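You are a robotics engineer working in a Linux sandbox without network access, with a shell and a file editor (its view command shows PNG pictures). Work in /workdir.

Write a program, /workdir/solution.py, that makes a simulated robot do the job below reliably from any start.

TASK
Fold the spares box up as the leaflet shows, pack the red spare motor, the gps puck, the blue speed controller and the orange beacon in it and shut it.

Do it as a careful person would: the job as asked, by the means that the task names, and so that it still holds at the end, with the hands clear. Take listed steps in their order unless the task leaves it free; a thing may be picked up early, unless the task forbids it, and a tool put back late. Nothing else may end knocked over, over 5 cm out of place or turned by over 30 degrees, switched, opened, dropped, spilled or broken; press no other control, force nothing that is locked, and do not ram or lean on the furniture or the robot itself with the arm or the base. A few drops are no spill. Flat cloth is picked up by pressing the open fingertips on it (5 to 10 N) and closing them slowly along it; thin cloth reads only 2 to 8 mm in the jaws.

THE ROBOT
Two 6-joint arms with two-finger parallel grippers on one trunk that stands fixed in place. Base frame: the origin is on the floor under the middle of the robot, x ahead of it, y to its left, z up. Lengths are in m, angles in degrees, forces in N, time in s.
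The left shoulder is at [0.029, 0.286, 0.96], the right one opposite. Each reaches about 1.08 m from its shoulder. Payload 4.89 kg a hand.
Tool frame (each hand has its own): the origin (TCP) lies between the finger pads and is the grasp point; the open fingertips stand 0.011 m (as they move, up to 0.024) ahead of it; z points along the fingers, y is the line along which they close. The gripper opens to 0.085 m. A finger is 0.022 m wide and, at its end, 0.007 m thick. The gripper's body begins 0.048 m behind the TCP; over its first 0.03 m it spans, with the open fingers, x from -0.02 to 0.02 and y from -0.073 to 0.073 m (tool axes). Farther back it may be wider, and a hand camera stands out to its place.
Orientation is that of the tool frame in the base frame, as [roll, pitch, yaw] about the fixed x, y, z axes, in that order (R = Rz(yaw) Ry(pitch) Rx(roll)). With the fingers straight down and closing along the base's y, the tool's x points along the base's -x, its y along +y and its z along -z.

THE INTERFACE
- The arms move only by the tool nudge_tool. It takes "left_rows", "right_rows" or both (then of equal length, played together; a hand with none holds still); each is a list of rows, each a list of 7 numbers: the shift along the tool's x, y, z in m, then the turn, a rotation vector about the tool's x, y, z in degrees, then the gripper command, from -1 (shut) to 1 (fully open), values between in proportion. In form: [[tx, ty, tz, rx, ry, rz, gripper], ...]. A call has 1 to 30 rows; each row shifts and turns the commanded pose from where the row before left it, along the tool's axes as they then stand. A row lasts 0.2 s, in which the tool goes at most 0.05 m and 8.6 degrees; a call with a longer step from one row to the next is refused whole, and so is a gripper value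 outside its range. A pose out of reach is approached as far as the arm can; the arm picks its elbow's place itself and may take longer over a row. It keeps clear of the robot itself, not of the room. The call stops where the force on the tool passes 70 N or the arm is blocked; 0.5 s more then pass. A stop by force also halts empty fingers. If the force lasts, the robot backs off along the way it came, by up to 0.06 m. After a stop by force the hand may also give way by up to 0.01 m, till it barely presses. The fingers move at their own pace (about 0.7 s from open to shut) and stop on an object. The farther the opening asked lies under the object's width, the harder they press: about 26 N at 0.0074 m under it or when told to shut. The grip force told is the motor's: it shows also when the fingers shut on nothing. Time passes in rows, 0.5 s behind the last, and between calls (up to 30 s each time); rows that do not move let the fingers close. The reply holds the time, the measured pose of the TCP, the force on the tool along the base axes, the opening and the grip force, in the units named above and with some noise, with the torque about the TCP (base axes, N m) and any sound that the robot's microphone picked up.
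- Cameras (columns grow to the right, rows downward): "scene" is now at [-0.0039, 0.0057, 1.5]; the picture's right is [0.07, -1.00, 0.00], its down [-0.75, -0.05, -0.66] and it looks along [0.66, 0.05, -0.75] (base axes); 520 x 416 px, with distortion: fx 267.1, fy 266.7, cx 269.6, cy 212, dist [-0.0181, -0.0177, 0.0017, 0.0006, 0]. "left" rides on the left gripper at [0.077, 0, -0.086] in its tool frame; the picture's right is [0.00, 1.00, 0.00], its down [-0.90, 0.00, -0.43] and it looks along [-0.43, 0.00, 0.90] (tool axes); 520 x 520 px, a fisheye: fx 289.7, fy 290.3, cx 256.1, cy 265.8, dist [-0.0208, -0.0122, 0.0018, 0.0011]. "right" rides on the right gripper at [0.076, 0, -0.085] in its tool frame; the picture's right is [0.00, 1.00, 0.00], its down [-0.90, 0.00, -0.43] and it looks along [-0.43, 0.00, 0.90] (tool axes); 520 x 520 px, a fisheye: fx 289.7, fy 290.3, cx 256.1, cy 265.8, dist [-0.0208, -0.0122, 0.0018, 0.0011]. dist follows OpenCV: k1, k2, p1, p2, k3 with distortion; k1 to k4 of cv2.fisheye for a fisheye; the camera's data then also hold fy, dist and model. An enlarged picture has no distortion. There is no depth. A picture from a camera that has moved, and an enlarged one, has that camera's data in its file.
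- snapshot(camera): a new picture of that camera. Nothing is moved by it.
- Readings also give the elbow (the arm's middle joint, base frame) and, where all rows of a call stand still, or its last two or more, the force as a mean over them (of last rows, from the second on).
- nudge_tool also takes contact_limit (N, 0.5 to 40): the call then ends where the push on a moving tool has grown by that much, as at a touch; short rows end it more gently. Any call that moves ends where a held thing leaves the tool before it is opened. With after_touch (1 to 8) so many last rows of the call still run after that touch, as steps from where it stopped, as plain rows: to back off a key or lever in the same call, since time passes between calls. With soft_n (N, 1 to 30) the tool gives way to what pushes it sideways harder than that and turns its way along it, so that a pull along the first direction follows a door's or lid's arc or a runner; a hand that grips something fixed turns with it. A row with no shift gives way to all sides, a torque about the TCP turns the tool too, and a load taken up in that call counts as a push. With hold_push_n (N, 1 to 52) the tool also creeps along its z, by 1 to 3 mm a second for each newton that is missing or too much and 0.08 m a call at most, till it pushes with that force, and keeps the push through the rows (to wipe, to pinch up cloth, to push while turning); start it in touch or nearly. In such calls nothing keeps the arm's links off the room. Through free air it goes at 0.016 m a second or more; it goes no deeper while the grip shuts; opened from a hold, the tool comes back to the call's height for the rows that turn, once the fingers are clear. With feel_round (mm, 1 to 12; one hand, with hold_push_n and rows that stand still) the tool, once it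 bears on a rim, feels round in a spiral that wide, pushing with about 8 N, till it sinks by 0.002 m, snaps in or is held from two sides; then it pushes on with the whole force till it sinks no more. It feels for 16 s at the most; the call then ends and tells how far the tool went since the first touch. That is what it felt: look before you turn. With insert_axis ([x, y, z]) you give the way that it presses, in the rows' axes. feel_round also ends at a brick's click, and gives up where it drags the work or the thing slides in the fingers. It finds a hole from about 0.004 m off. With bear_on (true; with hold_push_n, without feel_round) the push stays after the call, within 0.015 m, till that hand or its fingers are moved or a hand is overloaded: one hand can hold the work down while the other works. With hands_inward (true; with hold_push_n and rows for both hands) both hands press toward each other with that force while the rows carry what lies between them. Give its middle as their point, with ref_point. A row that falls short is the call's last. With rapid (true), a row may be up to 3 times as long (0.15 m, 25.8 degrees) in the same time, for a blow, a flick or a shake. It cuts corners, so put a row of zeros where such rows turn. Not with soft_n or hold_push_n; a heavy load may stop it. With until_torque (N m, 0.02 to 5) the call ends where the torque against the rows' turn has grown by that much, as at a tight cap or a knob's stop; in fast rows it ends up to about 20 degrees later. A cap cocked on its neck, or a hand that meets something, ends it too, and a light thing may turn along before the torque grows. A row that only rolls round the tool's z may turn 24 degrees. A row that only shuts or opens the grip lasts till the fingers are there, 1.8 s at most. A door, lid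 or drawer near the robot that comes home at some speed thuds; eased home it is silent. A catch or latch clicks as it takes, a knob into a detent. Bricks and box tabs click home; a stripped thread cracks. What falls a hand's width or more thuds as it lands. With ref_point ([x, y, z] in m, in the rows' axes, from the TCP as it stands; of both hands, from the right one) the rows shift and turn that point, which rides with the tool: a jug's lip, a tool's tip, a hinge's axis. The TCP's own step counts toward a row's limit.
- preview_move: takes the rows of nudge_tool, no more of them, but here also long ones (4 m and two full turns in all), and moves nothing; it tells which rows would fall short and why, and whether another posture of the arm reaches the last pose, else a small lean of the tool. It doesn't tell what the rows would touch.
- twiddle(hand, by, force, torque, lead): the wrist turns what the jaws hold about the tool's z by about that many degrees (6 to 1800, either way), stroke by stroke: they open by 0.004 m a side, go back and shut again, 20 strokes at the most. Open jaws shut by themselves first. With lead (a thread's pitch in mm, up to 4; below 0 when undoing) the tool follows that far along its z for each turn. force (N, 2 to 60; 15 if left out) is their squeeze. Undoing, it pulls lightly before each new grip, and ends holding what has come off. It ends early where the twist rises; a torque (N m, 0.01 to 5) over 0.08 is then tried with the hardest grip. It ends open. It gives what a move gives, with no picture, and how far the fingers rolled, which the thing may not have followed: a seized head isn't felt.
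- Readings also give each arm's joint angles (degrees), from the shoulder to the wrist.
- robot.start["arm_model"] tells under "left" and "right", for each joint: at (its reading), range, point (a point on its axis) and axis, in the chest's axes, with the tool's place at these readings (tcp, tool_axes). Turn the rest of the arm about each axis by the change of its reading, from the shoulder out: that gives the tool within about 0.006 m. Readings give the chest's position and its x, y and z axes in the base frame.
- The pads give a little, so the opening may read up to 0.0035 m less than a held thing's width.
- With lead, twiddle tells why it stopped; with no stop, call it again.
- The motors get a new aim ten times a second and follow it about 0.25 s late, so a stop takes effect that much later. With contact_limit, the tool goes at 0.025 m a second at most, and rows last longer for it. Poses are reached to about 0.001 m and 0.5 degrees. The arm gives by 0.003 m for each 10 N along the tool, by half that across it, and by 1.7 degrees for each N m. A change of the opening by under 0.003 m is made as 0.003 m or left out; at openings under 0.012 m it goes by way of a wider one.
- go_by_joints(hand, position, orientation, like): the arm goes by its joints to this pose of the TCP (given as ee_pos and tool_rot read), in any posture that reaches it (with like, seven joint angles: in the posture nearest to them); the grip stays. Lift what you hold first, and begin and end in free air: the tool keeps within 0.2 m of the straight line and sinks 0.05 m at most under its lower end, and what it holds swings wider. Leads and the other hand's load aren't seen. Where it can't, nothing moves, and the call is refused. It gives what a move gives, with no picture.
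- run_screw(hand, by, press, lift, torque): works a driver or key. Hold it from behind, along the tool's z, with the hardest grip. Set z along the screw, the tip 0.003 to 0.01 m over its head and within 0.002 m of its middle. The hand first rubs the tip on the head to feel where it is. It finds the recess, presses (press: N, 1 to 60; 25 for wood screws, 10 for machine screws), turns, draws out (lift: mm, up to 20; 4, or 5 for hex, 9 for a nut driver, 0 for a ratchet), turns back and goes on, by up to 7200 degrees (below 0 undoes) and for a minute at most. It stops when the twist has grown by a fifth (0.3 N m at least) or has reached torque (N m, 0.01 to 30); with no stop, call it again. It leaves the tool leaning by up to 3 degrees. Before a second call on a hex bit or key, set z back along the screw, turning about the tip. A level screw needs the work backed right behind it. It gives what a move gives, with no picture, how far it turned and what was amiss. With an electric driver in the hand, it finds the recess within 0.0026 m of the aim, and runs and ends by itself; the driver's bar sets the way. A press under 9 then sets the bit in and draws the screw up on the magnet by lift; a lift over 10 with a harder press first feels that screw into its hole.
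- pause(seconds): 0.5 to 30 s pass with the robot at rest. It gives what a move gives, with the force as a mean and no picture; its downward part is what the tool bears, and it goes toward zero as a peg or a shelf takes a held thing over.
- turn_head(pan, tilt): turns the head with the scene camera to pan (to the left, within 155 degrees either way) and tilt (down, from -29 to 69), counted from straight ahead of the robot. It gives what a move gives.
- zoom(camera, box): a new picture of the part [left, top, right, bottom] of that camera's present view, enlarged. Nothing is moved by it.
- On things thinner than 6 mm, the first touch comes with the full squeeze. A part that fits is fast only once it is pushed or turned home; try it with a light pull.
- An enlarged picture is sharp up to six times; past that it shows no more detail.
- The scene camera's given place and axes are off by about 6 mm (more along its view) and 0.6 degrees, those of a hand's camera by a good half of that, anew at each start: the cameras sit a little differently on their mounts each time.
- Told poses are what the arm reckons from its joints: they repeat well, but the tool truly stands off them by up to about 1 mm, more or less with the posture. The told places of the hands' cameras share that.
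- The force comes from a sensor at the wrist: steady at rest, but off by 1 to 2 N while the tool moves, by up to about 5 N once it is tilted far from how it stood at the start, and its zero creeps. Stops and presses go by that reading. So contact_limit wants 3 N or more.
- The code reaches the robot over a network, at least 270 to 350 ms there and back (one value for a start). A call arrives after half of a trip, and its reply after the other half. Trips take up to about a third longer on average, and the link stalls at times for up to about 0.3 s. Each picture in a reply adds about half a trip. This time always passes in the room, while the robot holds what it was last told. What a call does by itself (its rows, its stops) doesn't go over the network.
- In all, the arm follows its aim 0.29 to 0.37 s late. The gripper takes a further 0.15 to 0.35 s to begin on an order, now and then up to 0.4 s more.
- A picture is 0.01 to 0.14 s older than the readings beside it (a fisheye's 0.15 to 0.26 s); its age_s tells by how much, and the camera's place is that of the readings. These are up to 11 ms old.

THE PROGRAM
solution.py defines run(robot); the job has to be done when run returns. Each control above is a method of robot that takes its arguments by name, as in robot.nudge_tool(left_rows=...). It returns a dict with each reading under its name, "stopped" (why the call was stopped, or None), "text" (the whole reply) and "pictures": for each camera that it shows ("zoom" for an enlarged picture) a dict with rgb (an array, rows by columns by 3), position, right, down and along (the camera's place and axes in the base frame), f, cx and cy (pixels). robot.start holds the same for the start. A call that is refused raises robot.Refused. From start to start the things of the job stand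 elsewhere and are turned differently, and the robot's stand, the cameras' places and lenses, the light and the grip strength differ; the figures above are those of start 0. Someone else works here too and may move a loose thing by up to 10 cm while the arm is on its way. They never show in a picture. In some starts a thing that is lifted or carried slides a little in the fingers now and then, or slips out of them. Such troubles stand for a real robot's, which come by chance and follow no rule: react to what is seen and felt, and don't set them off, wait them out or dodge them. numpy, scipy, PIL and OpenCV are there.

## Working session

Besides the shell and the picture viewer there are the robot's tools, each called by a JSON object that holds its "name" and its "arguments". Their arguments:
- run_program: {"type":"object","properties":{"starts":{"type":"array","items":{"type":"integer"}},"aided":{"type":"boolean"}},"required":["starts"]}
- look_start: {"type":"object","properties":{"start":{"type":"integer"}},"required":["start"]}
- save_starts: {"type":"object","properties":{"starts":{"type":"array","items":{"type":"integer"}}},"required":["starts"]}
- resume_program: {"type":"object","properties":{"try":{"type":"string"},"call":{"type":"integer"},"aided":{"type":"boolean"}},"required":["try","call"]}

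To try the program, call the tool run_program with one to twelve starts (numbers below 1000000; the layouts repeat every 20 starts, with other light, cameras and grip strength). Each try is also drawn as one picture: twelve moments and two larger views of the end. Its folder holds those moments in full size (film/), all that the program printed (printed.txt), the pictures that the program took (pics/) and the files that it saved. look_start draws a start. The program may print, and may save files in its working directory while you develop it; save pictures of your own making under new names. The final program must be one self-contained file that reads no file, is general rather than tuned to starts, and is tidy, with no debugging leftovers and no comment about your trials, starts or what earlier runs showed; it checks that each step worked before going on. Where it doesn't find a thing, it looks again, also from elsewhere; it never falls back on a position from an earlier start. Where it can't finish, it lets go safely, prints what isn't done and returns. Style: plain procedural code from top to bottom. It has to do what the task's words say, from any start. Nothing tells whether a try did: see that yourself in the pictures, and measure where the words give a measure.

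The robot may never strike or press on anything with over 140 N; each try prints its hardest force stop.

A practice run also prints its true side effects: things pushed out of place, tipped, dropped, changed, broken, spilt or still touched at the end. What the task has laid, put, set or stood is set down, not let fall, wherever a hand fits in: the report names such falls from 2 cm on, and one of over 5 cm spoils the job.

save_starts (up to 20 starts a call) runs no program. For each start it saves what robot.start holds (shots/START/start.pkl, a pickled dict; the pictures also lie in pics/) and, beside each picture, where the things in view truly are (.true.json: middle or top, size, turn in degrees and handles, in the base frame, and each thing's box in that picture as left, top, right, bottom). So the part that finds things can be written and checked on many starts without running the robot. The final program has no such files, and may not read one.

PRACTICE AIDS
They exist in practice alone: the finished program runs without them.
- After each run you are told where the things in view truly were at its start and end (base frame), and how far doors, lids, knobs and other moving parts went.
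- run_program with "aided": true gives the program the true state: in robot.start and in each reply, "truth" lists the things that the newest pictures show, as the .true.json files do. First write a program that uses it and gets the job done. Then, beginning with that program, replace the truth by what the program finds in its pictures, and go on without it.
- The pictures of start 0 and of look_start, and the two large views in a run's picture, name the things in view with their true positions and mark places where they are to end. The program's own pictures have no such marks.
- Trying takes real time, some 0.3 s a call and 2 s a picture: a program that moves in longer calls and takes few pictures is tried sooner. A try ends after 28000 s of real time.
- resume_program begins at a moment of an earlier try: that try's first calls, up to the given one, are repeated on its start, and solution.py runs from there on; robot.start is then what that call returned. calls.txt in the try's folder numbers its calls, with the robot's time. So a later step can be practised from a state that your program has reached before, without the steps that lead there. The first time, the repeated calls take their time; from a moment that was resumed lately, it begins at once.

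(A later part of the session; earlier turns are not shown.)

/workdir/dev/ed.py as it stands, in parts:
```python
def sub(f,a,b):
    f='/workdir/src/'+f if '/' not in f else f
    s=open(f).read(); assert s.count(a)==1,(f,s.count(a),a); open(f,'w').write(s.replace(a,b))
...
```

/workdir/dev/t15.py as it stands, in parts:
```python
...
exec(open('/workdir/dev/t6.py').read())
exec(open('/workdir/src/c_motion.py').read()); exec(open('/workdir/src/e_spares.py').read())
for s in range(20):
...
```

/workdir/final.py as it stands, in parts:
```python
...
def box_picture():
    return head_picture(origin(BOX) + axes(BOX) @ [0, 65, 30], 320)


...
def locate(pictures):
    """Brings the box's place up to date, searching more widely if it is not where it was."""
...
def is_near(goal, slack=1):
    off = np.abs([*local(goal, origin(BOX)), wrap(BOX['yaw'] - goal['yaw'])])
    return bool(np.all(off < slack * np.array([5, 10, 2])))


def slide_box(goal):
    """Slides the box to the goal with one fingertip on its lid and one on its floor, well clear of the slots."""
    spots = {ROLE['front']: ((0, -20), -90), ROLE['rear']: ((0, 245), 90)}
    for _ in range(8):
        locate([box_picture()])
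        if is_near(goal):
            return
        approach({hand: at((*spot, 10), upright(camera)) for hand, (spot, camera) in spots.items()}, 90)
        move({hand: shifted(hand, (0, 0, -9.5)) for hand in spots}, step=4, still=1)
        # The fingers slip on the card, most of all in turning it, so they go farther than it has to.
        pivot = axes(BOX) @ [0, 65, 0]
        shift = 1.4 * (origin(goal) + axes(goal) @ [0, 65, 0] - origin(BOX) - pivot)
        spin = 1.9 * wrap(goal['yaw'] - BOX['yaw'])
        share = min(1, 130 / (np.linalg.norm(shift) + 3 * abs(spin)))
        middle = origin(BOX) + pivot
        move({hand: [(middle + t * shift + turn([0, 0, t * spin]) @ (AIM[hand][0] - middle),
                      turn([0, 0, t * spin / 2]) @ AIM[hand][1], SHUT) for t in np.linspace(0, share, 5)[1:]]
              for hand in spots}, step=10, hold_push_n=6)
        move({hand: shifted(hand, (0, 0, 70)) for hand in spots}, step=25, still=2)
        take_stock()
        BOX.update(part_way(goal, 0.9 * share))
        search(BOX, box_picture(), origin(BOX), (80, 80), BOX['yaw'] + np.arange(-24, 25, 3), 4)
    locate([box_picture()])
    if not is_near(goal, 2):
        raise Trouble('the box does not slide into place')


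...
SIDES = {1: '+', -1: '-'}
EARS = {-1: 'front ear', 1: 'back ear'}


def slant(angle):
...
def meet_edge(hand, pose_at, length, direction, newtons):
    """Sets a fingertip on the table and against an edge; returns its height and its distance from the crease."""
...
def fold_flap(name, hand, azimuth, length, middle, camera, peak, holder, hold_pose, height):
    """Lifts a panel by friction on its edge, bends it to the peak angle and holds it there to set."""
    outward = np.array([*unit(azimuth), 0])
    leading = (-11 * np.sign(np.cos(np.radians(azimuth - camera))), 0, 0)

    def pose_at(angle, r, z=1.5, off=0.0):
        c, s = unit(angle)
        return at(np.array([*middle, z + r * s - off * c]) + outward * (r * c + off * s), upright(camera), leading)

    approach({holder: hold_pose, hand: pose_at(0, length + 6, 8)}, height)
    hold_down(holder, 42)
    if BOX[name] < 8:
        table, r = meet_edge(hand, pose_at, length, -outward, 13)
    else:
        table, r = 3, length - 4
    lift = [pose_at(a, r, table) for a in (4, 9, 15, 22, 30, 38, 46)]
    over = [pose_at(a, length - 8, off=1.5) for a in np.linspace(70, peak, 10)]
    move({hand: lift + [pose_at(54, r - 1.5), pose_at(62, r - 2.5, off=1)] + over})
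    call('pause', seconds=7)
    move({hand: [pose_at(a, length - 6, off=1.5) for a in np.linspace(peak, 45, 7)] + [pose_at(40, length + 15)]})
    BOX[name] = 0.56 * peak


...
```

```bash
cd /workdir; cat src/b_vision.py; cat src/d_look.py
```

```text
# ---------------------------------------------------------------- pictures

# How each camera sits off its told place: a shift and a rotation vector.
MOUNTS = {name: np.zeros(6) for name in ('scene', 'left', 'right')}


def prepare(picture, camera, mount=np.eye(3)):
    """Adds to a picture its log colour ratios and the axes in which its camera is mounted."""
    log = np.log(cv2.GaussianBlur(np.asarray(picture['rgb'], np.float32), (0, 0), 0.6) + 6)
    return dict(picture, camera=camera, mount=mount,
                hue=np.dstack([log[..., 0] - log[..., 1], log[..., 1] - log[..., 2], log[..., 1]]))


def eye(picture):
    shift, tilt = MOUNTS[picture['camera']].reshape(2, 3) @ picture['mount'].T
    told = np.column_stack([picture['right'], picture['down'], picture['along']])
    return 1000 * np.array(picture['position']) + shift, turn(tilt) @ told


def project(picture, points):
    position, R = eye(picture)
    x, y, z = np.moveaxis((points - position) @ R, -1, 0)
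    k = picture.get('dist')
    if picture.get('model') == 'fisheye':
        r = np.hypot(x, y) + 1e-9
        t = np.minimum(np.arctan2(r, z), 1.3)
        s = t * (1 + k[0] * t ** 2 + k[1] * t ** 4 + k[2] * t ** 6 + k[3] * t ** 8) / r
        u, v = x * s, y * s
    else:
        u, v = x / np.maximum(z, 1), y / np.maximum(z, 1)
        if k is not None:
            r2 = np.minimum(u * u + v * v, 2)
            s = 1 + k[0] * r2 + k[1] * r2 ** 2 + k[4] * r2 ** 3
            u, v = (u * s + 2 * k[2] * u * v + k[3] * (r2 + 2 * u * u),
                    v * s + k[2] * (r2 + 2 * v * v) + 2 * k[3] * u * v)
    return np.stack([picture['f'] * u + picture['cx'], picture.get('fy', picture['f']) * v + picture['cy']], -1)


def sample(image, uv):
    uv = np.asarray(uv, np.float32)
    return cv2.remap(image, uv[..., 0], uv[..., 1], cv2.INTER_LINEAR, borderValue=0)


def plan_grid(middle, half, step, z):
    """A level grid of points; its rows run along the base's x and its columns along y."""
    a, b = (np.arange(-round(h / step), round(h / step) + 1) * step for h in half)
    x, y = np.meshgrid(middle[0] + a, middle[1] + b, indexing='ij')
    return np.dstack([x, y, np.full(x.shape, z)])


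def table_colour(picture):
    """The table's colour. Until the box's place is known, that is the least brown of the common colours there."""
    uv = project(picture, plan_grid(TABLE['middle'], TABLE['half'], 4, BOX['z']))
    seen = sample(picture['hue'], uv).reshape(-1, 3)
    if picture['camera'] != 'scene':
        seen = seen[sample(cv2.dilate(silhouette(BOX, picture), np.ones((9, 9))), uv).ravel() == 0]
    seen = seen[seen[:, 2] >= np.percentile(seen[:, 2], 99) - 0.8]
    levels = np.arange(-0.3, 0.9, 0.01)
    near = np.abs((seen[:, 0] + seen[:, 1])[:, None] - levels) < 0.04
    counts = near.sum(0)
    if picture['camera'] == 'scene':
        counts *= levels < levels[np.argmax(counts > 0.25 * counts.max())] + 0.15
    return np.median(seen[near[:, np.argmax(counts)]], 0).astype(np.float32)


def against_table(picture):
    """The picture's colours less the table's. The exposure of a hand's camera changes from view to view."""
    if 'table' not in picture:
        known = picture['camera'] == 'scene' and 'colour' in TABLE
        picture['table'] = TABLE['colour'] if known else table_colour(picture)
        TABLE.setdefault('colour', picture['table'])
    return picture['hue'] - picture['table']


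def tone(picture, colour):
    """From 0 to 1, how much each pixel is of that colour; and which pixels are fit to tell."""
    if colour not in picture:
        red, yellow, light = np.moveaxis(against_table(picture), -1, 0)
        warmth = red + yellow
        floor = -1.1 if colour in ('card', 'white') else -9
        valid = cv2.morphologyEx(light, cv2.MORPH_CLOSE, np.ones((5, 5))) > floor
        if colour == 'card':
            value = warmth / 0.3
            valid &= (warmth < 0.9) & (warmth > -0.25)
        elif colour == 'white':
            value = np.minimum(-warmth / 0.1, (warmth + 0.3) / 0.05)
        elif colour == 'red':
            value = np.minimum((red - 0.15) / 0.3, (red - yellow - 0.1) / 0.3)
        elif colour == 'orange':
            # Glare makes orange as pale as card, but brighter than card.
            value = np.minimum((warmth + np.clip(light / 2 + 0.3, -0.15, 0.225) - 0.45) / 0.25, (yellow - 0.08) / 0.12)
        else:
            value = (-warmth - 0.22) / 0.25
        valid &= picture['hue'][..., 2] > 2.3
        picture[colour] = np.clip(value, 0, 1).astype(np.float32), valid.astype(np.float32)
    return picture[colour]


def cut_edges(picture):
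    """From 0 to 1, how sharply the brightness changes on the card, as it does along a standing edge."""
    light = picture['hue'][..., 2]
    slope = np.hypot(cv2.Sobel(light, cv2.CV_32F, 1, 0), cv2.Sobel(light, cv2.CV_32F, 0, 1))
    card = cv2.erode(np.uint8((light > 3) & (cv2.blur(tone(picture, 'card')[0], (5, 5)) > 0.5)), np.ones((5, 5)))
    return cv2.GaussianBlur(np.clip(slope / 0.8, 0, 1) * card, (0, 0), 1.5)


def silhouette(thing, picture, scale=1):
    mask = np.zeros(np.array(picture['hue'].shape[:2]) * scale, np.uint8)
    for points in surface(thing, 'corners'):
        ring = np.concatenate([points + (np.roll(points, 1, 0) - points) * t for t in (0, 0.25, 0.5, 0.75)])
        uv = (project(picture, ring.reshape(-1, 3)) + 0.5) * scale - 0.5
        hull = cv2.convexHull(np.round(np.clip(uv, -4000, 4000) * 16).astype(np.int32))
        cv2.fillConvexPoly(mask, hull, 1, shift=4)
    return mask


def outline_matches(thing, picture, reach):
    """Rim points on the thing's outline, their outward normals and the edges seen within reach of them."""
    points = np.concatenate(surface(thing, 'rim'))
    uv = project(picture, points)
    step = project(picture, np.concatenate(surface(thing, 'rim', 1))[:, 0]) - uv[:, 0]
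    normal = step[:, ::-1] * [1, -1] / (np.linalg.norm(step, axis=1, keepdims=True) + 1e-9)
    index = np.tile(np.arange(len(uv)), 2)
    normal = np.concatenate([normal, -normal])
    face = np.argmax(np.einsum('nfk,nk->nf', uv[index], normal), 1)
    at = uv[index, face]
    covered = sample(silhouette(thing, picture, 3),
                     (at[:, None] + normal[:, None] * np.array([-1.2, 1.2, 3, 5])[:, None] + 0.5) * 3 - 0.5)
    keep = (covered[:, 0] > 0) & (covered[:, 1:].max(1) == 0)
    index, face, at, normal = index[keep], face[keep], at[keep], normal[keep]
    if not len(index):
        return index, face, normal, at, 0
    pixels = reach * picture['f'] / np.linalg.norm(origin(thing) - eye(picture)[0])
    offsets = np.arange(-np.ceil(pixels) - 3, np.ceil(pixels) + 3.1, 0.5)
    line = at[:, None] + normal[:, None] * offsets[:, None]
    value, valid = tone(picture, thing['colour'])
    across = (normal[:, ::-1] * [1, -1])[:, None]
    profile = sum(sample(value, line + s * across) for s in (-1.5, 0, 1.5)) / 3
    fit_to_tell = cv2.erode(sample(valid, line), np.ones((1, 13))) > 0.99
    kernel = np.array([[0.3, 0.6, 0.9, 1, 0.9, 0.5, 0, -0.5, -0.9, -1, -0.9, -0.6, -0.3]]) / 4.2
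    fall = (cv2.filter2D(profile, -1, kernel) * fit_to_tell)[:, 5:-5]
    peak = np.argmax(fall[:, 1:-1], 1) + 1
    before, best, after = (fall[np.arange(len(peak)), peak + k] for k in (-1, 0, 1))
    found = (best > 0.4) & (best >= np.maximum(before, after)) & (np.minimum(before, after) > 0)
    offset = offsets[peak + 5] + 0.25 * (before - after) / np.minimum(before + after - 2 * best, -1e-6)
    visible = fit_to_tell[:, len(offsets) // 2].sum()
    return index[found], face[found], normal[found], (at + normal * offset[:, None])[found], visible


def fit(thing, pictures, free, cameras=False, reaches=(12, 6, 3, 2)):
    """Shifts the free values (name: expected spread) till the outline meets the pictures.

    Returns how many outline points agree, and which share of the visible ones they are.
    """
    slots = [(thing, name, spread) for name, spread in free.items()]
    for p in pictures:
        p['blur'] = 0.0
        slots.append((p, 'blur', 0.3 if thing is BOX else 1.0))
    if cameras:
        for name in sorted({p['camera'] for p in pictures}):
            size = 1.0 if name == 'scene' else 0.5
            slots += [(MOUNTS[name], k, size * s) for k, s in enumerate((6, 6, 6, 0.5, 0.5, 0.5))]
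    spread = np.array([s for _, _, s in slots], float)
    prior = np.array([holder[key] for holder, key, _ in slots], float)

    def misses(values):
        for (holder, key, _), v in zip(slots, values):
            holder[key] = v
        points = np.concatenate(surface(thing, 'rim'))
        return np.concatenate([((project(p, points[index, face]) - seen) * normal).sum(1) + p['blur']
                               for p, (index, face, normal, seen, _) in zip(pictures, matches)])

    values = prior.copy()
    for reach in reaches:
        matches = [outline_matches(thing, p, reach) for p in pictures]
        miss = misses(values)
        if len(miss) < 8:
            return 0, 0.0
        slope = np.column_stack([(misses(values + d) - miss) * 100 for d in np.diag(spread / 100)])
        off, change = (values - prior) / spread, np.zeros(len(slots))
        for width in np.geomspace(reach, reach / 3, 4):
            weight = 0.5 / (1 + ((miss + slope @ change) / width) ** 2)
            change = np.linalg.solve(slope.T @ (slope * weight[:, None]) + np.eye(len(slots)),
                                     -slope.T @ (weight * miss) - off)
        values = values + change * spread
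        miss = misses(values)
    agree = int((np.abs(miss) < 1.5).sum())
    return agree, agree / max(1, sum(m[4] for m in matches))


def search(thing, picture, middle, half, yaws, step):
    """Sets the thing where its shape best fits the picture's colours; returns how well (0 to 1)."""
    z = thing['z'] + thing['height'] * 0.7
    radius = max(np.abs(p[..., :2] - origin(thing)[:2]).max() for p in surface(thing, 'corners')) * 1.25 + 20
    radius = step * round(radius / step)
    grid = plan_grid(middle, np.array(half) + radius, step, z)
    value, valid = tone(picture, thing['colour'])
    seen = sample(value * valid, project(picture, grid))
    position = eye(picture)[0]
    best = (-1, None, None)
    for yaw in yaws:
        shape = np.zeros([round(2 * radius / step) + 1] * 2, np.uint8)
        for points in surface(dict(thing, yaw=yaw), 'corners'):
            points = points.reshape(-1, 3) - position
            flat = points[:, :2] * (z - position[2]) / points[:, 2:] + position[:2] - origin(thing)[:2]
            cv2.fillConvexPoly(shape, cv2.convexHull(np.round((flat[:, ::-1] + radius) / step * 16).astype(np.int32)),
                               1, shift=4)
        band = np.ones([2 * round((20 if thing is BOX else 8) / step) + 1] * 2)
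        ring = cv2.dilate(shape, band) - shape
        inside = shape - cv2.erode(shape, band) * 0.8 if thing is BOX else shape
        score = cv2.matchTemplate(seen, np.float32(inside / inside.sum() - ring / ring.sum()), cv2.TM_CCORR)
        i, j = np.unravel_index(np.argmax(score), score.shape)
        if score[i, j] > best[0]:
            best = (score[i, j], grid[i + shape.shape[0] // 2, j + shape.shape[0] // 2], yaw)
    thing['x'], thing['y'], thing['yaw'] = best[1][0], best[1][1], float(best[2])
    return best[0]


def find_table(picture):
    """Finds the near edge and the side edges of the table that the box lies on."""
    grid = plan_grid(TABLE['middle'], (400, 560), 4, BOX['z'])
    uv = project(picture, grid)
    red, yellow, light = np.moveaxis(against_table(picture), -1, 0)
    bare = sample(np.uint8((np.abs(red + yellow) < 0.11) & (light > -0.6)), uv)
    card = sample(silhouette(BOX, picture), uv)
    joined = cv2.morphologyEx(bare, cv2.MORPH_OPEN, np.ones((3, 3))) | cv2.dilate(card, np.ones((5, 5)))
    labels = cv2.connectedComponents(joined)[1]
    top = (labels == np.bincount(labels[card > 0]).argmax()) & (bare > 0)
    first = int(np.percentile(top[:, top.sum(0) > 10].argmax(0), 25))
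    band = top[first + 5:first + 75]
    near = grid[first, 0, 0]
    right = grid[0, int(np.percentile(band.argmax(1), 40)), 1]
    left = grid[0, -1 - int(np.percentile(band[:, ::-1].argmax(1), 40)), 1]
    TABLE.update(near=near, right=right, left=left, middle=np.array([near + 220, (left + right) / 2]),
                 half=np.array([220, (left - right) / 2]))


def find_spare(spare, pictures, middle, half):
    """Looks for a spare in that region of the table, in the picture that shows it best; True if it is there."""
    is_round = spare['size'][0] == spare['size'][1]
    guesses = [dict(spare, x=middle[0], y=middle[1], yaw=0.0) for _ in pictures]
    scores = [search(guess, picture, middle, half, [0] if is_round else range(0, 180, 10), 2)
              for guess, picture in zip(guesses, pictures)]
    best = int(np.argmax(scores))
    if scores[best] < (0.4 if spare['colour'] == 'white' else 0.25):
        return False
    fit(guesses[best], [pictures[best]], {'x': 5, 'y': 5, **({} if is_round else {'yaw': 6})}, reaches=(6, 4, 3))
    spare.update(guesses[best])
    return True


# ---------------------------------------------------------------- keeping track of the box

ROLE = {}       # which hand works at the box's 'front' and which at its 'rear'
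PLACE = {'x': 10, 'y': 10, 'yaw': 3}


def head_picture(middle, half):
    """An enlarged picture of the head camera that spans about twice half round that point."""
    whole = LINK['scene']
    u, v = project(whole, np.array(middle, float))
    w = half * whole['f'] / np.linalg.norm(middle - eye(whole)[0])
    high, wide = whole['hue'].shape[:2]
    box = [max(0, u - w), max(0, v - 0.8 * w), min(wide, u + w), min(high, v + 0.8 * w)]
    return prepare(call('zoom', camera='scene', box=[float(b) for b in box])['pictures']['zoom'], 'scene')


def hand_picture(hand):
    return prepare(call('snapshot', camera=hand)['pictures'][hand], hand, measured(hand)[1])


def box_picture():
    return head_picture(origin(BOX) + axes(BOX) @ [0, 65, 30], 320)


def table_picture():
    return head_picture(np.array([*TABLE['middle'], BOX['z']]), 490)


def locate(pictures):
    """Brings the box's place up to date, searching more widely if it is not where it was."""
    before = dict(BOX)
    if fit(BOX, pictures, PLACE)[1] > 0.55:
        return
    for picture in (pictures[0], None):
        BOX.update(before)
        picture = picture or table_picture()
        search(BOX, picture, origin(BOX), (150, 150), BOX['yaw'] + np.arange(-45, 46, 3), 4)
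        if fit(BOX, [picture], PLACE)[1] > 0.4:
            return
    BOX.update(before)
    raise Trouble('the box is not to be seen')


def sweep(name, angles, pictures):
    """Sets a panel to the angle that suits the pictures best; if many do, to the one nearest its own."""
    expected, scores = BOX[name], []
    # The print on the lid would pass for edges.
    edges = [cut_edges(picture) * (name not in ('back', 'lid')) for picture in pictures]
    for angle in angles:
        BOX[name], score = float(angle), -0.15 * abs(angle - expected)
        rim = surface(BOX, 'rim')[list(BOX['panels']).index(name)]
        for picture, edge in zip(pictures, edges):
            value, valid = tone(picture, 'card')
            score += np.sum(silhouette(BOX, picture) * valid * (2 * value - 1))
            score += 5 * np.sum(sample(edge, project(picture, rim)))
        scores.append(score)
    BOX[name] = float(angles[np.argmax(scores)])


def box_height():
    return max(points[..., 2].max() for points in surface(BOX, 'corners')) - BOX['z']


def stand_back(height):
    """Lifts both hands off the work, to where their cameras see the box from above."""
    travel({ROLE['front']: at((0, -40, height), upright(-90)), ROLE['rear']: at((0, 190, height), upright(90))},
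           height + 24, still=2)
    take_stock()


def survey(names):
    """Looks from three sides; measures the box's place and the named panels' angles, and returns the pictures."""
    stand_back(185 if BOX['back'] < 8 else 215 if BOX['lid'] < 8 else 260)
    pictures = [box_picture(), hand_picture(ROLE['front']), hand_picture(ROLE['rear'])]
    locate(pictures)
    for name in names:
        sweep(name, np.arange(-20 if 'ear' in name else 0, 131, 4), pictures)
    fit(BOX, pictures, {**PLACE, **{name: 4 for name in names}}, reaches=(5, 3, 2))
    return pictures


def approach(goals, height):
    """Travels to poses at the box, and makes sure on the way that it has not been moved."""
    travel({hand: raised(goal, height) for hand, goal in goals.items()}, height)
    before = dict(BOX)
    locate([box_picture()])
    if np.linalg.norm(origin(BOX) - origin(before)) > 4 or abs(BOX['yaw'] - before['yaw']) > 2:
        raise Trouble('the box has been moved')
    BOX.update(before)
    move(goals, step=30)


def find_box():
    """Finds the flat box, turning the head if need be."""
    stand_aside()
    for pan in (0, 30, -30):
        call('turn_head', pan=pan, tilt=50)
        LINK['scene'] = prepare(call('snapshot', camera='scene')['pictures']['scene'], 'scene')
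        TABLE.clear()
        TABLE.update(middle=560 * unit(pan), half=(170, 260))
        picture = table_picture()
        BOX.update(x=TABLE['middle'][0], y=TABLE['middle'][1], yaw=0.0)
        search(BOX, picture, TABLE['middle'], (250, 300), np.arange(0, 360, 5), 6)
        if fit(BOX, [picture], {**PLACE, 'z': 20}, reaches=(20, 12, 8, 5, 4))[1] > 0.6:
            break
    else:
        raise Trouble('the flat box is not to be seen')
    BOX['flip'] = -1 if axes(BOX)[1, 1] > 0 else 1
    ROLE['front'], ROLE['rear'] = HANDS[::BOX['flip']]


def feel_table():
    """Measures the table's height by a touch on the flat box."""
    hand = ROLE['front']
    travel({hand: at((0, 0, 40), upright(0))}, 150)
    locate([box_picture()])
    move({hand: at((0, 0, 30), upright(0))})
    BOX['z'] += touch_down(hand, 60) - BOX['height']
    for spare in SPARES:
        spare['z'] = BOX['z']


def calibrate():
    """Learns how the three cameras sit, from views of the flat box with the hands turned two ways."""
    travel({ROLE['front']: at((-30, -65, 180), upright(0)), ROLE['rear']: at((-30, 195, 180), upright(0))},
           200, still=3)
    pictures = [hand_picture(hand) for hand in HANDS]
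    stand_back(185)
    pictures += [hand_picture(hand) for hand in HANDS] + [box_picture()]
    search(BOX, pictures[0], origin(BOX), (40, 40), [BOX['yaw']], 3)
    fit(BOX, pictures, PLACE, cameras=True, reaches=(20, 14, 10, 8, 8, 8))
    # The arms' own errors differ with their posture, so the last word goes to the views used from here on.
    if fit(BOX, pictures[2:], {}, cameras=True, reaches=(6, 4, 3, 2))[1] < 0.7:
        for mount in MOUNTS.values():
            mount[:] = 0
        raise Trouble('the views of the box do not agree')
```

```bash
cd /workdir; cat > /tmp/e.py <<'EOF'
import sys; sys.path.insert(0,'dev')
from ed import *
sub('e_spares.py', """    for _ in range(8):
        locate([box_picture()])
        if is_near(goal):""", """    for _ in range(12):
        locate([box_picture()])
        if is_near(goal):""")
sub('f_fold.py', """EARS = {-1: 'front ear', 1: 'back ear'}
""", """EARS = {-1: 'front ear', 1: 'back ear'}
LIFTS = []      # the panels whose edge a finger has set out to lift, once for each time
""")
sub('f_fold.py', """        table, r = meet_edge(hand, pose_at, length, -outward, 13)
""", """        # An edge that is still flat after a lift has slid off the finger, which then pushes harder.
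        table, r = meet_edge(hand, pose_at, length, -outward, min(20 + 3 * LIFTS.count(name), 27))
        LIFTS.append(name)
""")
EOF
cat dev/ed.py; python3 /tmp/e.py; sh dev/b.sh; grep -n "LIFTS" final.py; awk 'length>120' final.py
```

```text
def sub(f,a,b):
    f='/workdir/src/'+f if '/' not in f else f
    s=open(f).read(); assert s.count(a)==1,(f,s.count(a),a); open(f,'w').write(s.replace(a,b))
def func(f,name,new):
    """replace a whole top-level function"""
    import re
    f='/workdir/src/'+f; s=open(f).read(); i=s.index('def %s('%name) if s.startswith('def %s('%name) else s.index('\ndef %s('%name)+1
    m=re.search(r'\n\n\n|\n*\Z',s[i:]); j=i+m.start()
    open(f,'w').write(s[:i]+new.strip('\n')+s[j:] if new.strip() else s[:i]+s[j+3:])
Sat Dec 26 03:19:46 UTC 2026
1441 final.py
1036:LIFTS = []      # the panels whose edge a finger has set out to lift, once for each time
1070:        table, r = meet_edge(hand, pose_at, length, -outward, min(20 + 3 * LIFTS.count(name), 27))
1071:        LIFTS.append(name)
```

```bash
cd /workdir; cp final.py solution.py; cp final.py dev/final_v5.py; cmp final.py solution.py && echo same; ls runs | tail -3
```

```text
same
072_start430
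073_start430
074_start430
```

{"name": "run_program", "arguments": {"starts": [500,501,502,503,504,505,506,507,508,509,510,511]}}

```text
start 500: the program ran to its end; ended at 898 s after 399 calls; force stops 0; side effects: none; picture: runs/075_start500/film.png
truly, at the start (base frame, m): spares box middle [0.698, -0.055, 0.741], turned 5.0 degrees; red spare motor middle [0.729, -0.283, 0.751], turned 52.0 degrees; spares box inside top [0.698, -0.053, 0.743], turned 5.0 degrees; gps puck middle [0.532, -0.303, 0.749], turned 104.0 degrees; blue speed controller middle [0.825, 0.25, 0.748], turned 11.0 degrees; orange beacon middle [0.528, 0.295, 0.749], turned 56.0 degrees; spares box left lid wing middle [0.577, 0.137, 0.741], turned to 0.0 degrees (shut 90.0, open 0.0); spares box lid flap middle [0.675, 0.233, 0.741], turned to 0.0 degrees (shut 90.0, open 0.0); spares box lid middle [0.683, 0.142, 0.741], turned to 0.0 degrees (shut 90.0, open 0.0); spares box left back ear middle [0.575, 0.037, 0.741], turned to 0.0 degrees (shut 90.0, open 0.0); spares box back wall middle [0.69, 0.046, 0.741], turned to -0.0 degrees (shut 90.0, open 0.0); spares box inner wall middle [0.711, -0.211, 0.741], turned to 0.0 degrees (shut 90.0, open 0.0); spares box right lid wing middle [0.788, 0.154, 0.741], turned to 0.0 degrees (shut 90.0, open 0.0); spares box wall top middle [0.709, -0.183, 0.741], turned to -0.0 degrees (shut 90.0, open 0.0); spares box front wall middle [0.706, -0.155, 0.741], turned to -0.0 degrees (shut 90.0, open 0.0); spares box left front ear middle [0.591, -0.166, 0.741], turned to -0.0 degrees (shut 90.0, open 0.0)
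truly, at the end (base frame, m): spares box middle [0.581, -0.063, 0.741], turned 1.0 degrees; spares box wall top middle [0.581, -0.137, 0.791], turned to 87.5 degrees (shut 90.0, open 0.0); spares box front wall middle [0.581, -0.14, 0.766], turned to 89.4 degrees (shut 90.0, open 0.0); spares box inner wall middle [0.581, -0.133, 0.767], turned to 91.7 degrees (shut 90.0, open 0.0); spares box lid flap middle [0.581, -0.128, 0.768], turned to 86.4 degrees (shut 90.0, open 0.0); orange push-on propeller middle [0.607, 0.675, 0.761], turned 0.0 degrees; spares box left side middle [0.489, -0.064, 0.766], turned to 89.5 degrees (shut 90.0, open 0.0); spares box left lid wing middle [0.497, -0.06, 0.771], turned to 99.4 degrees (shut 90.0, open 0.0); green push-on propeller middle [0.657, 0.675, 0.761], turned 0.0 degrees; spares box lid middle [0.581, -0.056, 0.79], turned to 93.2 degrees (shut 90.0, open 0.0)
truly, parts that move: spares box left lid wing turns from 90 (shut) to 0 (open) degrees: 0 at the start, 0 to 168.2 on the way, 99.4 at the end; spares box lid flap turns from 90 (shut) to 0 (open) degrees: 0 at the start, 0 to 96.1 on the way, 86.4 at the end; spares box lid turns from 90 (shut) to 0 (open) degrees: 0 at the start, -0.1 to 93.2 on the way, 93.2 at the end; spares box left back ear turns from 90 (shut) to 0 (open) degrees: 0 at the start, -26.9 to 148.5 on the way, 89.4 at the end; spares box back wall turns from 90 (shut) to 0 (open) degrees: -0 at the start, -0.5 to 90.5 on the way, 87.5 at the end; spares box inner wall turns from 90 (shut) to 0 (open) degrees: 0 at the start, 0 to 108.6 on the way, 91.7 at the end; spares box right lid wing turns from 90 (shut) to 0 (open) degrees: 0 at the start, 0 to 171.4 on the way, 101 at the end; spares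 box wall top turns from 90 (shut) to 0 (open) degrees: -0 at the start, -0 to 97.9 on the way, 87.5 at the end

start 501: the program ran to its end; ended at 820 s after 383 calls; force stops 0; side effects: none; picture: runs/075_start501/film.png
truly, at the start (base frame, m): spares box middle [0.585, 0.008, 0.741], turned 31.0 degrees; red spare motor middle [0.59, -0.287, 0.751], turned -37.0 degrees; spares box inside top [0.584, 0.01, 0.743], turned 31.0 degrees; gps puck middle [0.797, -0.193, 0.749], turned 148.0 degrees; blue speed controller middle [0.829, 0.245, 0.748], turned -18.0 degrees; orange beacon middle [0.745, 0.293, 0.749], turned -22.0 degrees; spares box right back ear middle [0.634, 0.154, 0.741], turned to 0.0 degrees (shut 90.0, open 0.0); spares box right lid wing middle [0.574, 0.234, 0.741], turned to 0.0 degrees (shut 90.0, open 0.0); spares box right side middle [0.685, 0.067, 0.741], turned to 0.0 degrees (shut 90.0, open 0.0); spares box back wall middle [0.533, 0.095, 0.741], turned to -0.0 degrees (shut 90.0, open 0.0); spares box lid middle [0.485, 0.178, 0.741], turned to -0.0 degrees (shut 90.0, open 0.0); spares box lid flap middle [0.438, 0.257, 0.741], turned to 0.0 degrees (shut 90.0, open 0.0); spares box left front ear middle [0.537, -0.139, 0.741], turned to -0.0 degrees (shut 90.0, open 0.0); spares box inner wall middle [0.664, -0.127, 0.741], turned to -0.0 degrees (shut 90.0, open 0.0); spares box right front ear middle [0.737, -0.021, 0.741], turned to -0.0 degrees (shut 90.0, open 0.0); spares box wall top middle [0.65, -0.103, 0.741], turned to -0.0 degrees (shut 90.0, open 0.0)
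truly, at the end (base frame, m): spares box wall top middle [0.581, -0.127, 0.791], turned to 87.6 degrees (shut 90.0, open 0.0); spares box front wall middle [0.581, -0.131, 0.766], turned to 89.4 degrees (shut 90.0, open 0.0); spares box inner wall middle [0.581, -0.124, 0.767], turned to 91.6 degrees (shut 90.0, open 0.0); spares box lid flap middle [0.581, -0.119, 0.768], turned to 86.2 degrees (shut 90.0, open 0.0); orange push-on propeller middle [0.607, 0.675, 0.761], turned 0.0 degrees; spares box left side middle [0.489, -0.055, 0.766], turned to 89.4 degrees (shut 90.0, open 0.0); green push-on propeller middle [0.657, 0.675, 0.761], turned 0.0 degrees; spares box left lid wing middle [0.496, -0.051, 0.771], turned to 98.0 degrees (shut 90.0, open 0.0); spares box lid middle [0.58, -0.047, 0.789], turned to 93.5 degrees (shut 90.0, open 0.0)
truly, parts that move: spares box right back ear turns from 90 (shut) to 0 (open) degrees: 0 at the start, -26.2 to 147.7 on the way, 89.4 at the end; spares box right lid wing turns from 90 (shut) to 0 (open) degrees: 0 at the start, 0 to 169.5 on the way, 100 at the end; spares box right side turns from 90 (shut) to 0 (open) degrees: 0 at the start, 0 to 145.6 on the way, 89.5 at the end; spares box back wall turns from 90 (shut) to 0 (open) degrees: -0 at the start, -0.7 to 90.5 on the way, 87.5 at the end; spares box lid turns from 90 (shut) to 0 (open) degrees: -0 at the start, -0.1 to 93.5 on the way, 93.5 at the end; spares box lid flap turns from 90 (shut) to 0 (open) degrees: 0 at the start, 0 to 96.9 on the way, 86.2 at the end; spares box left front ear turns from 90 (shut) to 0 (open) degrees: -0 at the start, -23.4 to 150.9 on the way, 89.6 at the end; spares box inner wall turns from 90 (shut) to 0 (open) degrees: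 -0 at the start, -0 to 108 on the way, 91.6 at the end

start 502: the program ran to its end; ended at 827 s after 360 calls; force stops 0; side effects: none; picture: runs/075_start502/film.png
truly, at the start (base frame, m): spares box middle [0.529, 0.071, 0.741], turned -176.0 degrees; red spare motor middle [0.662, -0.229, 0.751], turned 39.0 degrees; spares box inside top [0.529, 0.069, 0.743], turned -176.0 degrees; gps puck middle [0.754, -0.094, 0.749], turned -155.0 degrees; blue speed controller middle [0.755, 0.121, 0.748], turned 7.0 degrees; orange beacon middle [0.639, 0.31, 0.749], turned -103.0 degrees; spares box inner wall middle [0.519, 0.227, 0.741], turned to 0.0 degrees (shut 90.0, open 0.0); spares box wall top middle [0.521, 0.2, 0.741], turned to -0.0 degrees (shut 90.0, open 0.0); spares box front wall middle [0.523, 0.172, 0.741], turned to -0.0 degrees (shut 90.0, open 0.0); spares box left front ear middle [0.638, 0.18, 0.741], turned to -0.0 degrees (shut 90.0, open 0.0); spares box lid middle [0.542, -0.126, 0.741], turned to 0.0 degrees (shut 90.0, open 0.0); spares box lid flap middle [0.548, -0.217, 0.741], turned to 0.0 degrees (shut 90.0, open 0.0); spares box right front ear middle [0.407, 0.166, 0.741], turned to -0.0 degrees (shut 90.0, open 0.0); spares box right lid wing middle [0.436, -0.136, 0.741], turned to 0.0 degrees (shut 90.0, open 0.0); spares box left side middle [0.645, 0.078, 0.741], turned to 0.0 degrees (shut 90.0, open 0.0); spares box left lid wing middle [0.647, -0.122, 0.741], turned to 0.0 degrees (shut 90.0, open 0.0)
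truly, at the end (base frame, m): spares box middle [0.522, 0.065, 0.741], turned -179.0 degrees; spares box inside top [0.522, 0.063, 0.743], turned -179.0 degrees; spares box wall top middle [0.521, 0.139, 0.791], turned to 87.7 degrees (shut 90.0, open 0.0); spares box front wall middle [0.52, 0.142, 0.766], turned to 89.4 degrees (shut 90.0, open 0.0); spares box inner wall middle [0.521, 0.135, 0.767], turned to 91.4 degrees (shut 90.0, open 0.0); spares box lid flap middle [0.521, 0.13, 0.768], turned to 86.3 degrees (shut 90.0, open 0.0); spares box lid middle [0.522, 0.058, 0.789], turned to 93.4 degrees (shut 90.0, open 0.0); spares box right side middle [0.43, 0.063, 0.766], turned to 89.4 degrees (shut 90.0, open 0.0); spares box right lid wing middle [0.438, 0.059, 0.771], turned to 100.3 degrees (shut 90.0, open 0.0); orange push-on propeller middle [0.557, 0.725, 0.761], turned 0.0 degrees; green push-on propeller middle [0.607, 0.725, 0.761], turned 0.0 degrees; spares box left side middle [0.614, 0.067, 0.766], turned to 89.4 degrees (shut 90.0, open 0.0)
truly, parts that move: spares box inner wall turns from 90 (shut) to 0 (open) degrees: 0 at the start, 0 to 108.9 on the way, 91.4 at the end; spares box wall top turns from 90 (shut) to 0 (open) degrees: -0 at the start, -0 to 98.6 on the way, 87.7 at the end; spares box front wall turns from 90 (shut) to 0 (open) degrees: -0 at the start, -0.2 to 90.7 on the way, 89.4 at the end; spares box left front ear turns from 90 (shut) to 0 (open) degrees: -0 at the start, -27.9 to 149.2 on the way, 89.6 at the end; spares box lid turns from 90 (shut) to 0 (open) degrees: 0 at the start, -0.1 to 93.4 on the way, 93.4 at the end; spares box lid flap turns from 90 (shut) to 0 (open) degrees: 0 at the start, 0 to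 97.7 on the way, 86.3 at the end; spares box right front ear turns from 90 (shut) to 0 (open) degrees: -0 at the start, -27.3 to 150.8 on the way, 89.6 at the end; spares box right lid wing turns from 90 (shut) to 0 (open) degrees: 0 at the start, 0 to 169.7 on the way, 100.3 at the end
While packing: the grip missed the orange beacon.

start 503: the program ran to its end; ended at 821 s after 368 calls; force stops 0; side effects: none; picture: runs/075_start503/film.png
truly, at the start (base frame, m): spares box middle [0.553, 0.031, 0.741], turned -164.0 degrees; red spare motor middle [0.81, -0.299, 0.751], turned -40.0 degrees; spares box inside top [0.554, 0.029, 0.743], turned -164.0 degrees; gps puck middle [0.742, -0.266, 0.749], turned 166.0 degrees; blue speed controller middle [0.525, 0.279, 0.748], turned 13.0 degrees; orange beacon middle [0.698, 0.242, 0.749], turned -92.0 degrees; spares box left front ear middle [0.637, 0.161, 0.741], turned to -0.0 degrees (shut 90.0, open 0.0); spares box right lid wing middle [0.506, -0.191, 0.741], turned to 0.0 degrees (shut 90.0, open 0.0); spares box lid flap middle [0.632, -0.247, 0.741], turned to 0.0 degrees (shut 90.0, open 0.0); spares box lid middle [0.607, -0.159, 0.741], turned to 0.0 degrees (shut 90.0, open 0.0); spares box inner wall middle [0.511, 0.182, 0.741], turned to -0.0 degrees (shut 90.0, open 0.0); box leaflet middle [0.939, 0.076, 0.873], turned -91.0 degrees; spares box left side middle [0.665, 0.062, 0.741], turned to 0.0 degrees (shut 90.0, open 0.0); spares box wall top middle [0.519, 0.155, 0.741], turned to -0.0 degrees (shut 90.0, open 0.0); spares box right back ear middle [0.469, -0.097, 0.741], turned to 0.0 degrees (shut 90.0, open 0.0); spares box front wall middle [0.526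, 0.128, 0.741], turned to -0.0 degrees (shut 90.0, open 0.0)
truly, at the end (base frame, m): spares box middle [0.575, 0.039, 0.741], turned -178.0 degrees; spares box wall top middle [0.573, 0.112, 0.791], turned to 86.4 degrees (shut 90.0, open 0.0); spares box front wall middle [0.573, 0.115, 0.766], turned to 89.4 degrees (shut 90.0, open 0.0); spares box inner wall middle [0.573, 0.108, 0.767], turned to 92.7 degrees (shut 90.0, open 0.0); spares box lid flap middle [0.573, 0.104, 0.769], turned to 86.5 degrees (shut 90.0, open 0.0); orange push-on propeller middle [0.607, 0.675, 0.761], turned 0.0 degrees; green push-on propeller middle [0.657, 0.675, 0.761], turned 0.0 degrees; spares box right side middle [0.484, 0.035, 0.766], turned to 89.4 degrees (shut 90.0, open 0.0); spares box right lid wing middle [0.492, 0.031, 0.771], turned to 99.7 degrees (shut 90.0, open 0.0); spares box lid middle [0.576, 0.032, 0.79], turned to 93.2 degrees (shut 90.0, open 0.0)
truly, parts that move: spares box left front ear turns from 90 (shut) to 0 (open) degrees: -0 at the start, -27.5 to 150.6 on the way, 89.6 at the end; spares box right lid wing turns from 90 (shut) to 0 (open) degrees: 0 at the start, 0 to 168.5 on the way, 99.7 at the end; spares box lid flap turns from 90 (shut) to 0 (open) degrees: 0 at the start, 0 to 100 on the way, 86.5 at the end; spares box lid turns from 90 (shut) to 0 (open) degrees: 0 at the start, -0.1 to 93.2 on the way, 93.2 at the end; spares box inner wall turns from 90 (shut) to 0 (open) degrees: -0 at the start, -0 to 108.4 on the way, 92.7 at the end; spares box left side turns from 90 (shut) to 0 (open) degrees: 0 at the start, 0 to 146.1 on the way, 89.4 at the end; spares box wall top turns from 90 (shut) to 0 (open) degrees: -0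 at the start, -0 to 98.5 on the way, 86.4 at the end; spares box right back ear turns from 90 (shut) to 0 (open) degrees: 0 at the start, -24.9 to 151.2 on the way, 89.4 at the end

start 504: the program ran to its end; ended at 850 s after 387 calls; force stops 0; side effects: none; picture: runs/075_start504/film.png
truly, at the start (base frame, m): spares box middle [0.529, 0.025, 0.741], turned 154.0 degrees; red spare motor middle [0.584, -0.314, 0.751], turned 10.0 degrees; spares box inside top [0.528, 0.024, 0.743], turned 154.0 degrees; gps puck middle [0.725, -0.21, 0.749], turned -36.0 degrees; blue speed controller middle [0.5, 0.308, 0.748], turned -68.0 degrees; orange beacon middle [0.652, 0.247, 0.749], turned 10.0 degrees; spares box left lid wing middle [0.536, -0.201, 0.741], turned to 0.0 degrees (shut 90.0, open 0.0); box leaflet middle [0.898, -0.114, 0.873], turned -90.0 degrees; spares box left back ear middle [0.589, -0.116, 0.741], turned to 0.0 degrees (shut 90.0, open 0.0); spares box inner wall middle [0.597, 0.166, 0.741], turned to -0.0 degrees (shut 90.0, open 0.0); spares box wall top middle [0.585, 0.142, 0.741], turned to -0.0 degrees (shut 90.0, open 0.0); gps mast middle [0.827, 0.567, 0.79], turned 90.0 degrees; gold thumb nut middle [0.762, 0.565, 0.759], turned 90.0 degrees; spares box front wall middle [0.573, 0.117, 0.741], turned to -0.0 degrees (shut 90.0, open 0.0); spares box right front ear middle [0.469, 0.168, 0.741], turned to -0.0 degrees (shut 90.0, open 0.0); spares box lid flap middle [0.403, -0.234, 0.741], turned to 0.0 degrees (shut 90.0, open 0.0)
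truly, at the end (base frame, m): spares box middle [0.524, 0.052, 0.741], turned 179.0 degrees; spares box inside top [0.524, 0.05, 0.743], turned 179.0 degrees; orange push-on propeller middle [0.557, 0.625, 0.761], turned 0.0 degrees; spares box wall top middle [0.525, 0.125, 0.791], turned to 88.2 degrees (shut 90.0, open 0.0); green push-on propeller middle [0.607, 0.625, 0.761], turned 0.0 degrees; spares box front wall middle [0.525, 0.129, 0.766], turned to 89.4 degrees (shut 90.0, open 0.0); spares box inner wall middle [0.525, 0.122, 0.767], turned to 91.0 degrees (shut 90.0, open 0.0); spares box lid flap middle [0.525, 0.117, 0.768], turned to 86.4 degrees (shut 90.0, open 0.0); green push-on propeller middle [0.657, 0.625, 0.761], turned 0.0 degrees; spares box right side middle [0.432, 0.053, 0.766], turned to 89.4 degrees (shut 90.0, open 0.0); spares box lid middle [0.524, 0.045, 0.789], turned to 93.3 degrees (shut 90.0, open 0.0); spares box right lid wing middle [0.44, 0.048, 0.771], turned to 100.3 degrees (shut 90.0, open 0.0); propeller board middle [0.697, 0.625, 0.754], turned -90.0 degrees; gold thumb nut middle [0.762, 0.565, 0.759], turned 90.0 degrees; spares box back wall middle [0.523, -0.026, 0.766], turned to 87.5 degrees (shut 90.0, open 0.0)
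truly, parts that move: spares box left lid wing turns from 90 (shut) to 0 (open) degrees: 0 at the start, 0 to 170.2 on the way, 100.6 at the end; spares box left back ear turns from 90 (shut) to 0 (open) degrees: 0 at the start, -27.9 to 147.3 on the way, 89.4 at the end; spares box inner wall turns from 90 (shut) to 0 (open) degrees: -0 at the start, -0 to 109 on the way, 91 at the end; spares box wall top turns from 90 (shut) to 0 (open) degrees: -0 at the start, -0 to 98.5 on the way, 88.2 at the end; spares box front wall turns from 90 (shut) to 0 (open) degrees: -0 at the start, -0.2 to 90.7 on the way, 89.4 at the end; spares box right front ear turns from 90 (shut) to 0 (open) degrees: -0 at the start, -23.7 to 153.3 on the way, 89.6 at the end; spares box lid flap turns from 90 (shut) to 0 (open) degrees: 0 at the start, 0 to 95.9 on the way, 86.4 at the end; spares box lid turns from 90 (shut) to 0 (open) degrees: -0 at the start, -0.1 to 93.3 on the way, 93.3 at the end

start 505: the program ran to its end; ended at 799 s after 349 calls; force stops 0; side effects: none; picture: runs/075_start505/film.png
truly, at the start (base frame, m): spares box middle [0.529, 0.059, 0.741], turned -175.0 degrees; red spare motor middle [0.683, -0.253, 0.751], turned 150.0 degrees; spares box inside top [0.529, 0.057, 0.743], turned -175.0 degrees; gps puck middle [0.581, -0.299, 0.749], turned 162.0 degrees; blue speed controller middle [0.661, 0.3, 0.748], turned 162.0 degrees; orange beacon middle [0.71, 0.163, 0.749], turned 106.0 degrees; spares box lid flap middle [0.556, -0.228, 0.741], turned to 0.0 degrees (shut 90.0, open 0.0); spares box left front ear middle [0.634, 0.172, 0.741], turned to -0.0 degrees (shut 90.0, open 0.0); box leaflet middle [0.861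, 0.118, 0.873], turned -93.0 degrees; spares box left lid wing middle [0.653, -0.13, 0.741], turned to 0.0 degrees (shut 90.0, open 0.0); spares box lid middle [0.548, -0.137, 0.741], turned to 0.0 degrees (shut 90.0, open 0.0); spares box inner wall middle [0.514, 0.215, 0.741], turned to -0.0 degrees (shut 90.0, open 0.0); spares box wall top middle [0.516, 0.188, 0.741], turned to -0.0 degrees (shut 90.0, open 0.0); spares box front wall middle [0.519, 0.16, 0.741], turned to -0.0 degrees (shut 90.0, open 0.0); spares box left side middle [0.644, 0.07, 0.741], turned to 0.0 degrees (shut 90.0, open 0.0); spares box right lid wing middle [0.443, -0.151, 0.741], turned to 0.0 degrees (shut 90.0, open 0.0)
truly, at the end (base frame, m): spares box middle [0.513, 0.07, 0.741], turned -179.0 degrees; spares box inside top [0.513, 0.068, 0.743], turned -179.0 degrees; spares box wall top middle [0.512, 0.143, 0.791], turned to 87.9 degrees (shut 90.0, open 0.0); spares box front wall middle [0.512, 0.147, 0.766], turned to 89.4 degrees (shut 90.0, open 0.0); spares box inner wall middle [0.512, 0.14, 0.767], turned to 91.3 degrees (shut 90.0, open 0.0); spares box lid flap middle [0.513, 0.135, 0.768], turned to 86.4 degrees (shut 90.0, open 0.0); orange push-on propeller middle [0.507, 0.675, 0.761], turned 0.0 degrees; green push-on propeller middle [0.557, 0.675, 0.761], turned 0.0 degrees; green push-on propeller middle [0.607, 0.675, 0.761], turned 0.0 degrees; spares box lid middle [0.513, 0.063, 0.789], turned to 93.3 degrees (shut 90.0, open 0.0); spares box right side middle [0.421, 0.069, 0.766], turned to 89.4 degrees (shut 90.0, open 0.0); spares box right lid wing middle [0.43, 0.065, 0.771], turned to 100.2 degrees (shut 90.0, open 0.0); orange push-on propeller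 middle [0.657, 0.675, 0.761], turned 0.0 degrees; propeller board middle [0.647, 0.675, 0.754], turned -90.0 degrees; gps mast middle [0.777, 0.617, 0.79], turned 90.0 degrees; spares box left side middle [0.605, 0.071, 0.766], turned to 89.6 degrees (shut 90.0, open 0.0)
truly, parts that move: spares box lid flap turns from 90 (shut) to 0 (open) degrees: 0 at the start, 0 to 100.4 on the way, 86.4 at the end; spares box left front ear turns from 90 (shut) to 0 (open) degrees: -0 at the start, -27.9 to 147.8 on the way, 89.6 at the end; spares box left lid wing turns from 90 (shut) to 0 (open) degrees: 0 at the start, 0 to 172 on the way, 101.8 at the end; spares box lid turns from 90 (shut) to 0 (open) degrees: 0 at the start, -0.1 to 93.3 on the way, 93.3 at the end; spares box inner wall turns from 90 (shut) to 0 (open) degrees: -0 at the start, -0 to 108.9 on the way, 91.3 at the end; spares box wall top turns from 90 (shut) to 0 (open) degrees: -0 at the start, -0 to 98.4 on the way, 87.9 at the end; spares box front wall turns from 90 (shut) to 0 (open) degrees: -0 at the start, -0.2 to 90.5 on the way, 89.4 at the end; spares box left side turns from 90 (shut) to 0 (open) degrees: 0 at the start, 0 to 146.6 on the way, 89.6 at the end

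start 506: the program ran to its end; ended at 929 s after 427 calls; force stops 0; side effects: none; picture: runs/075_start506/film.png
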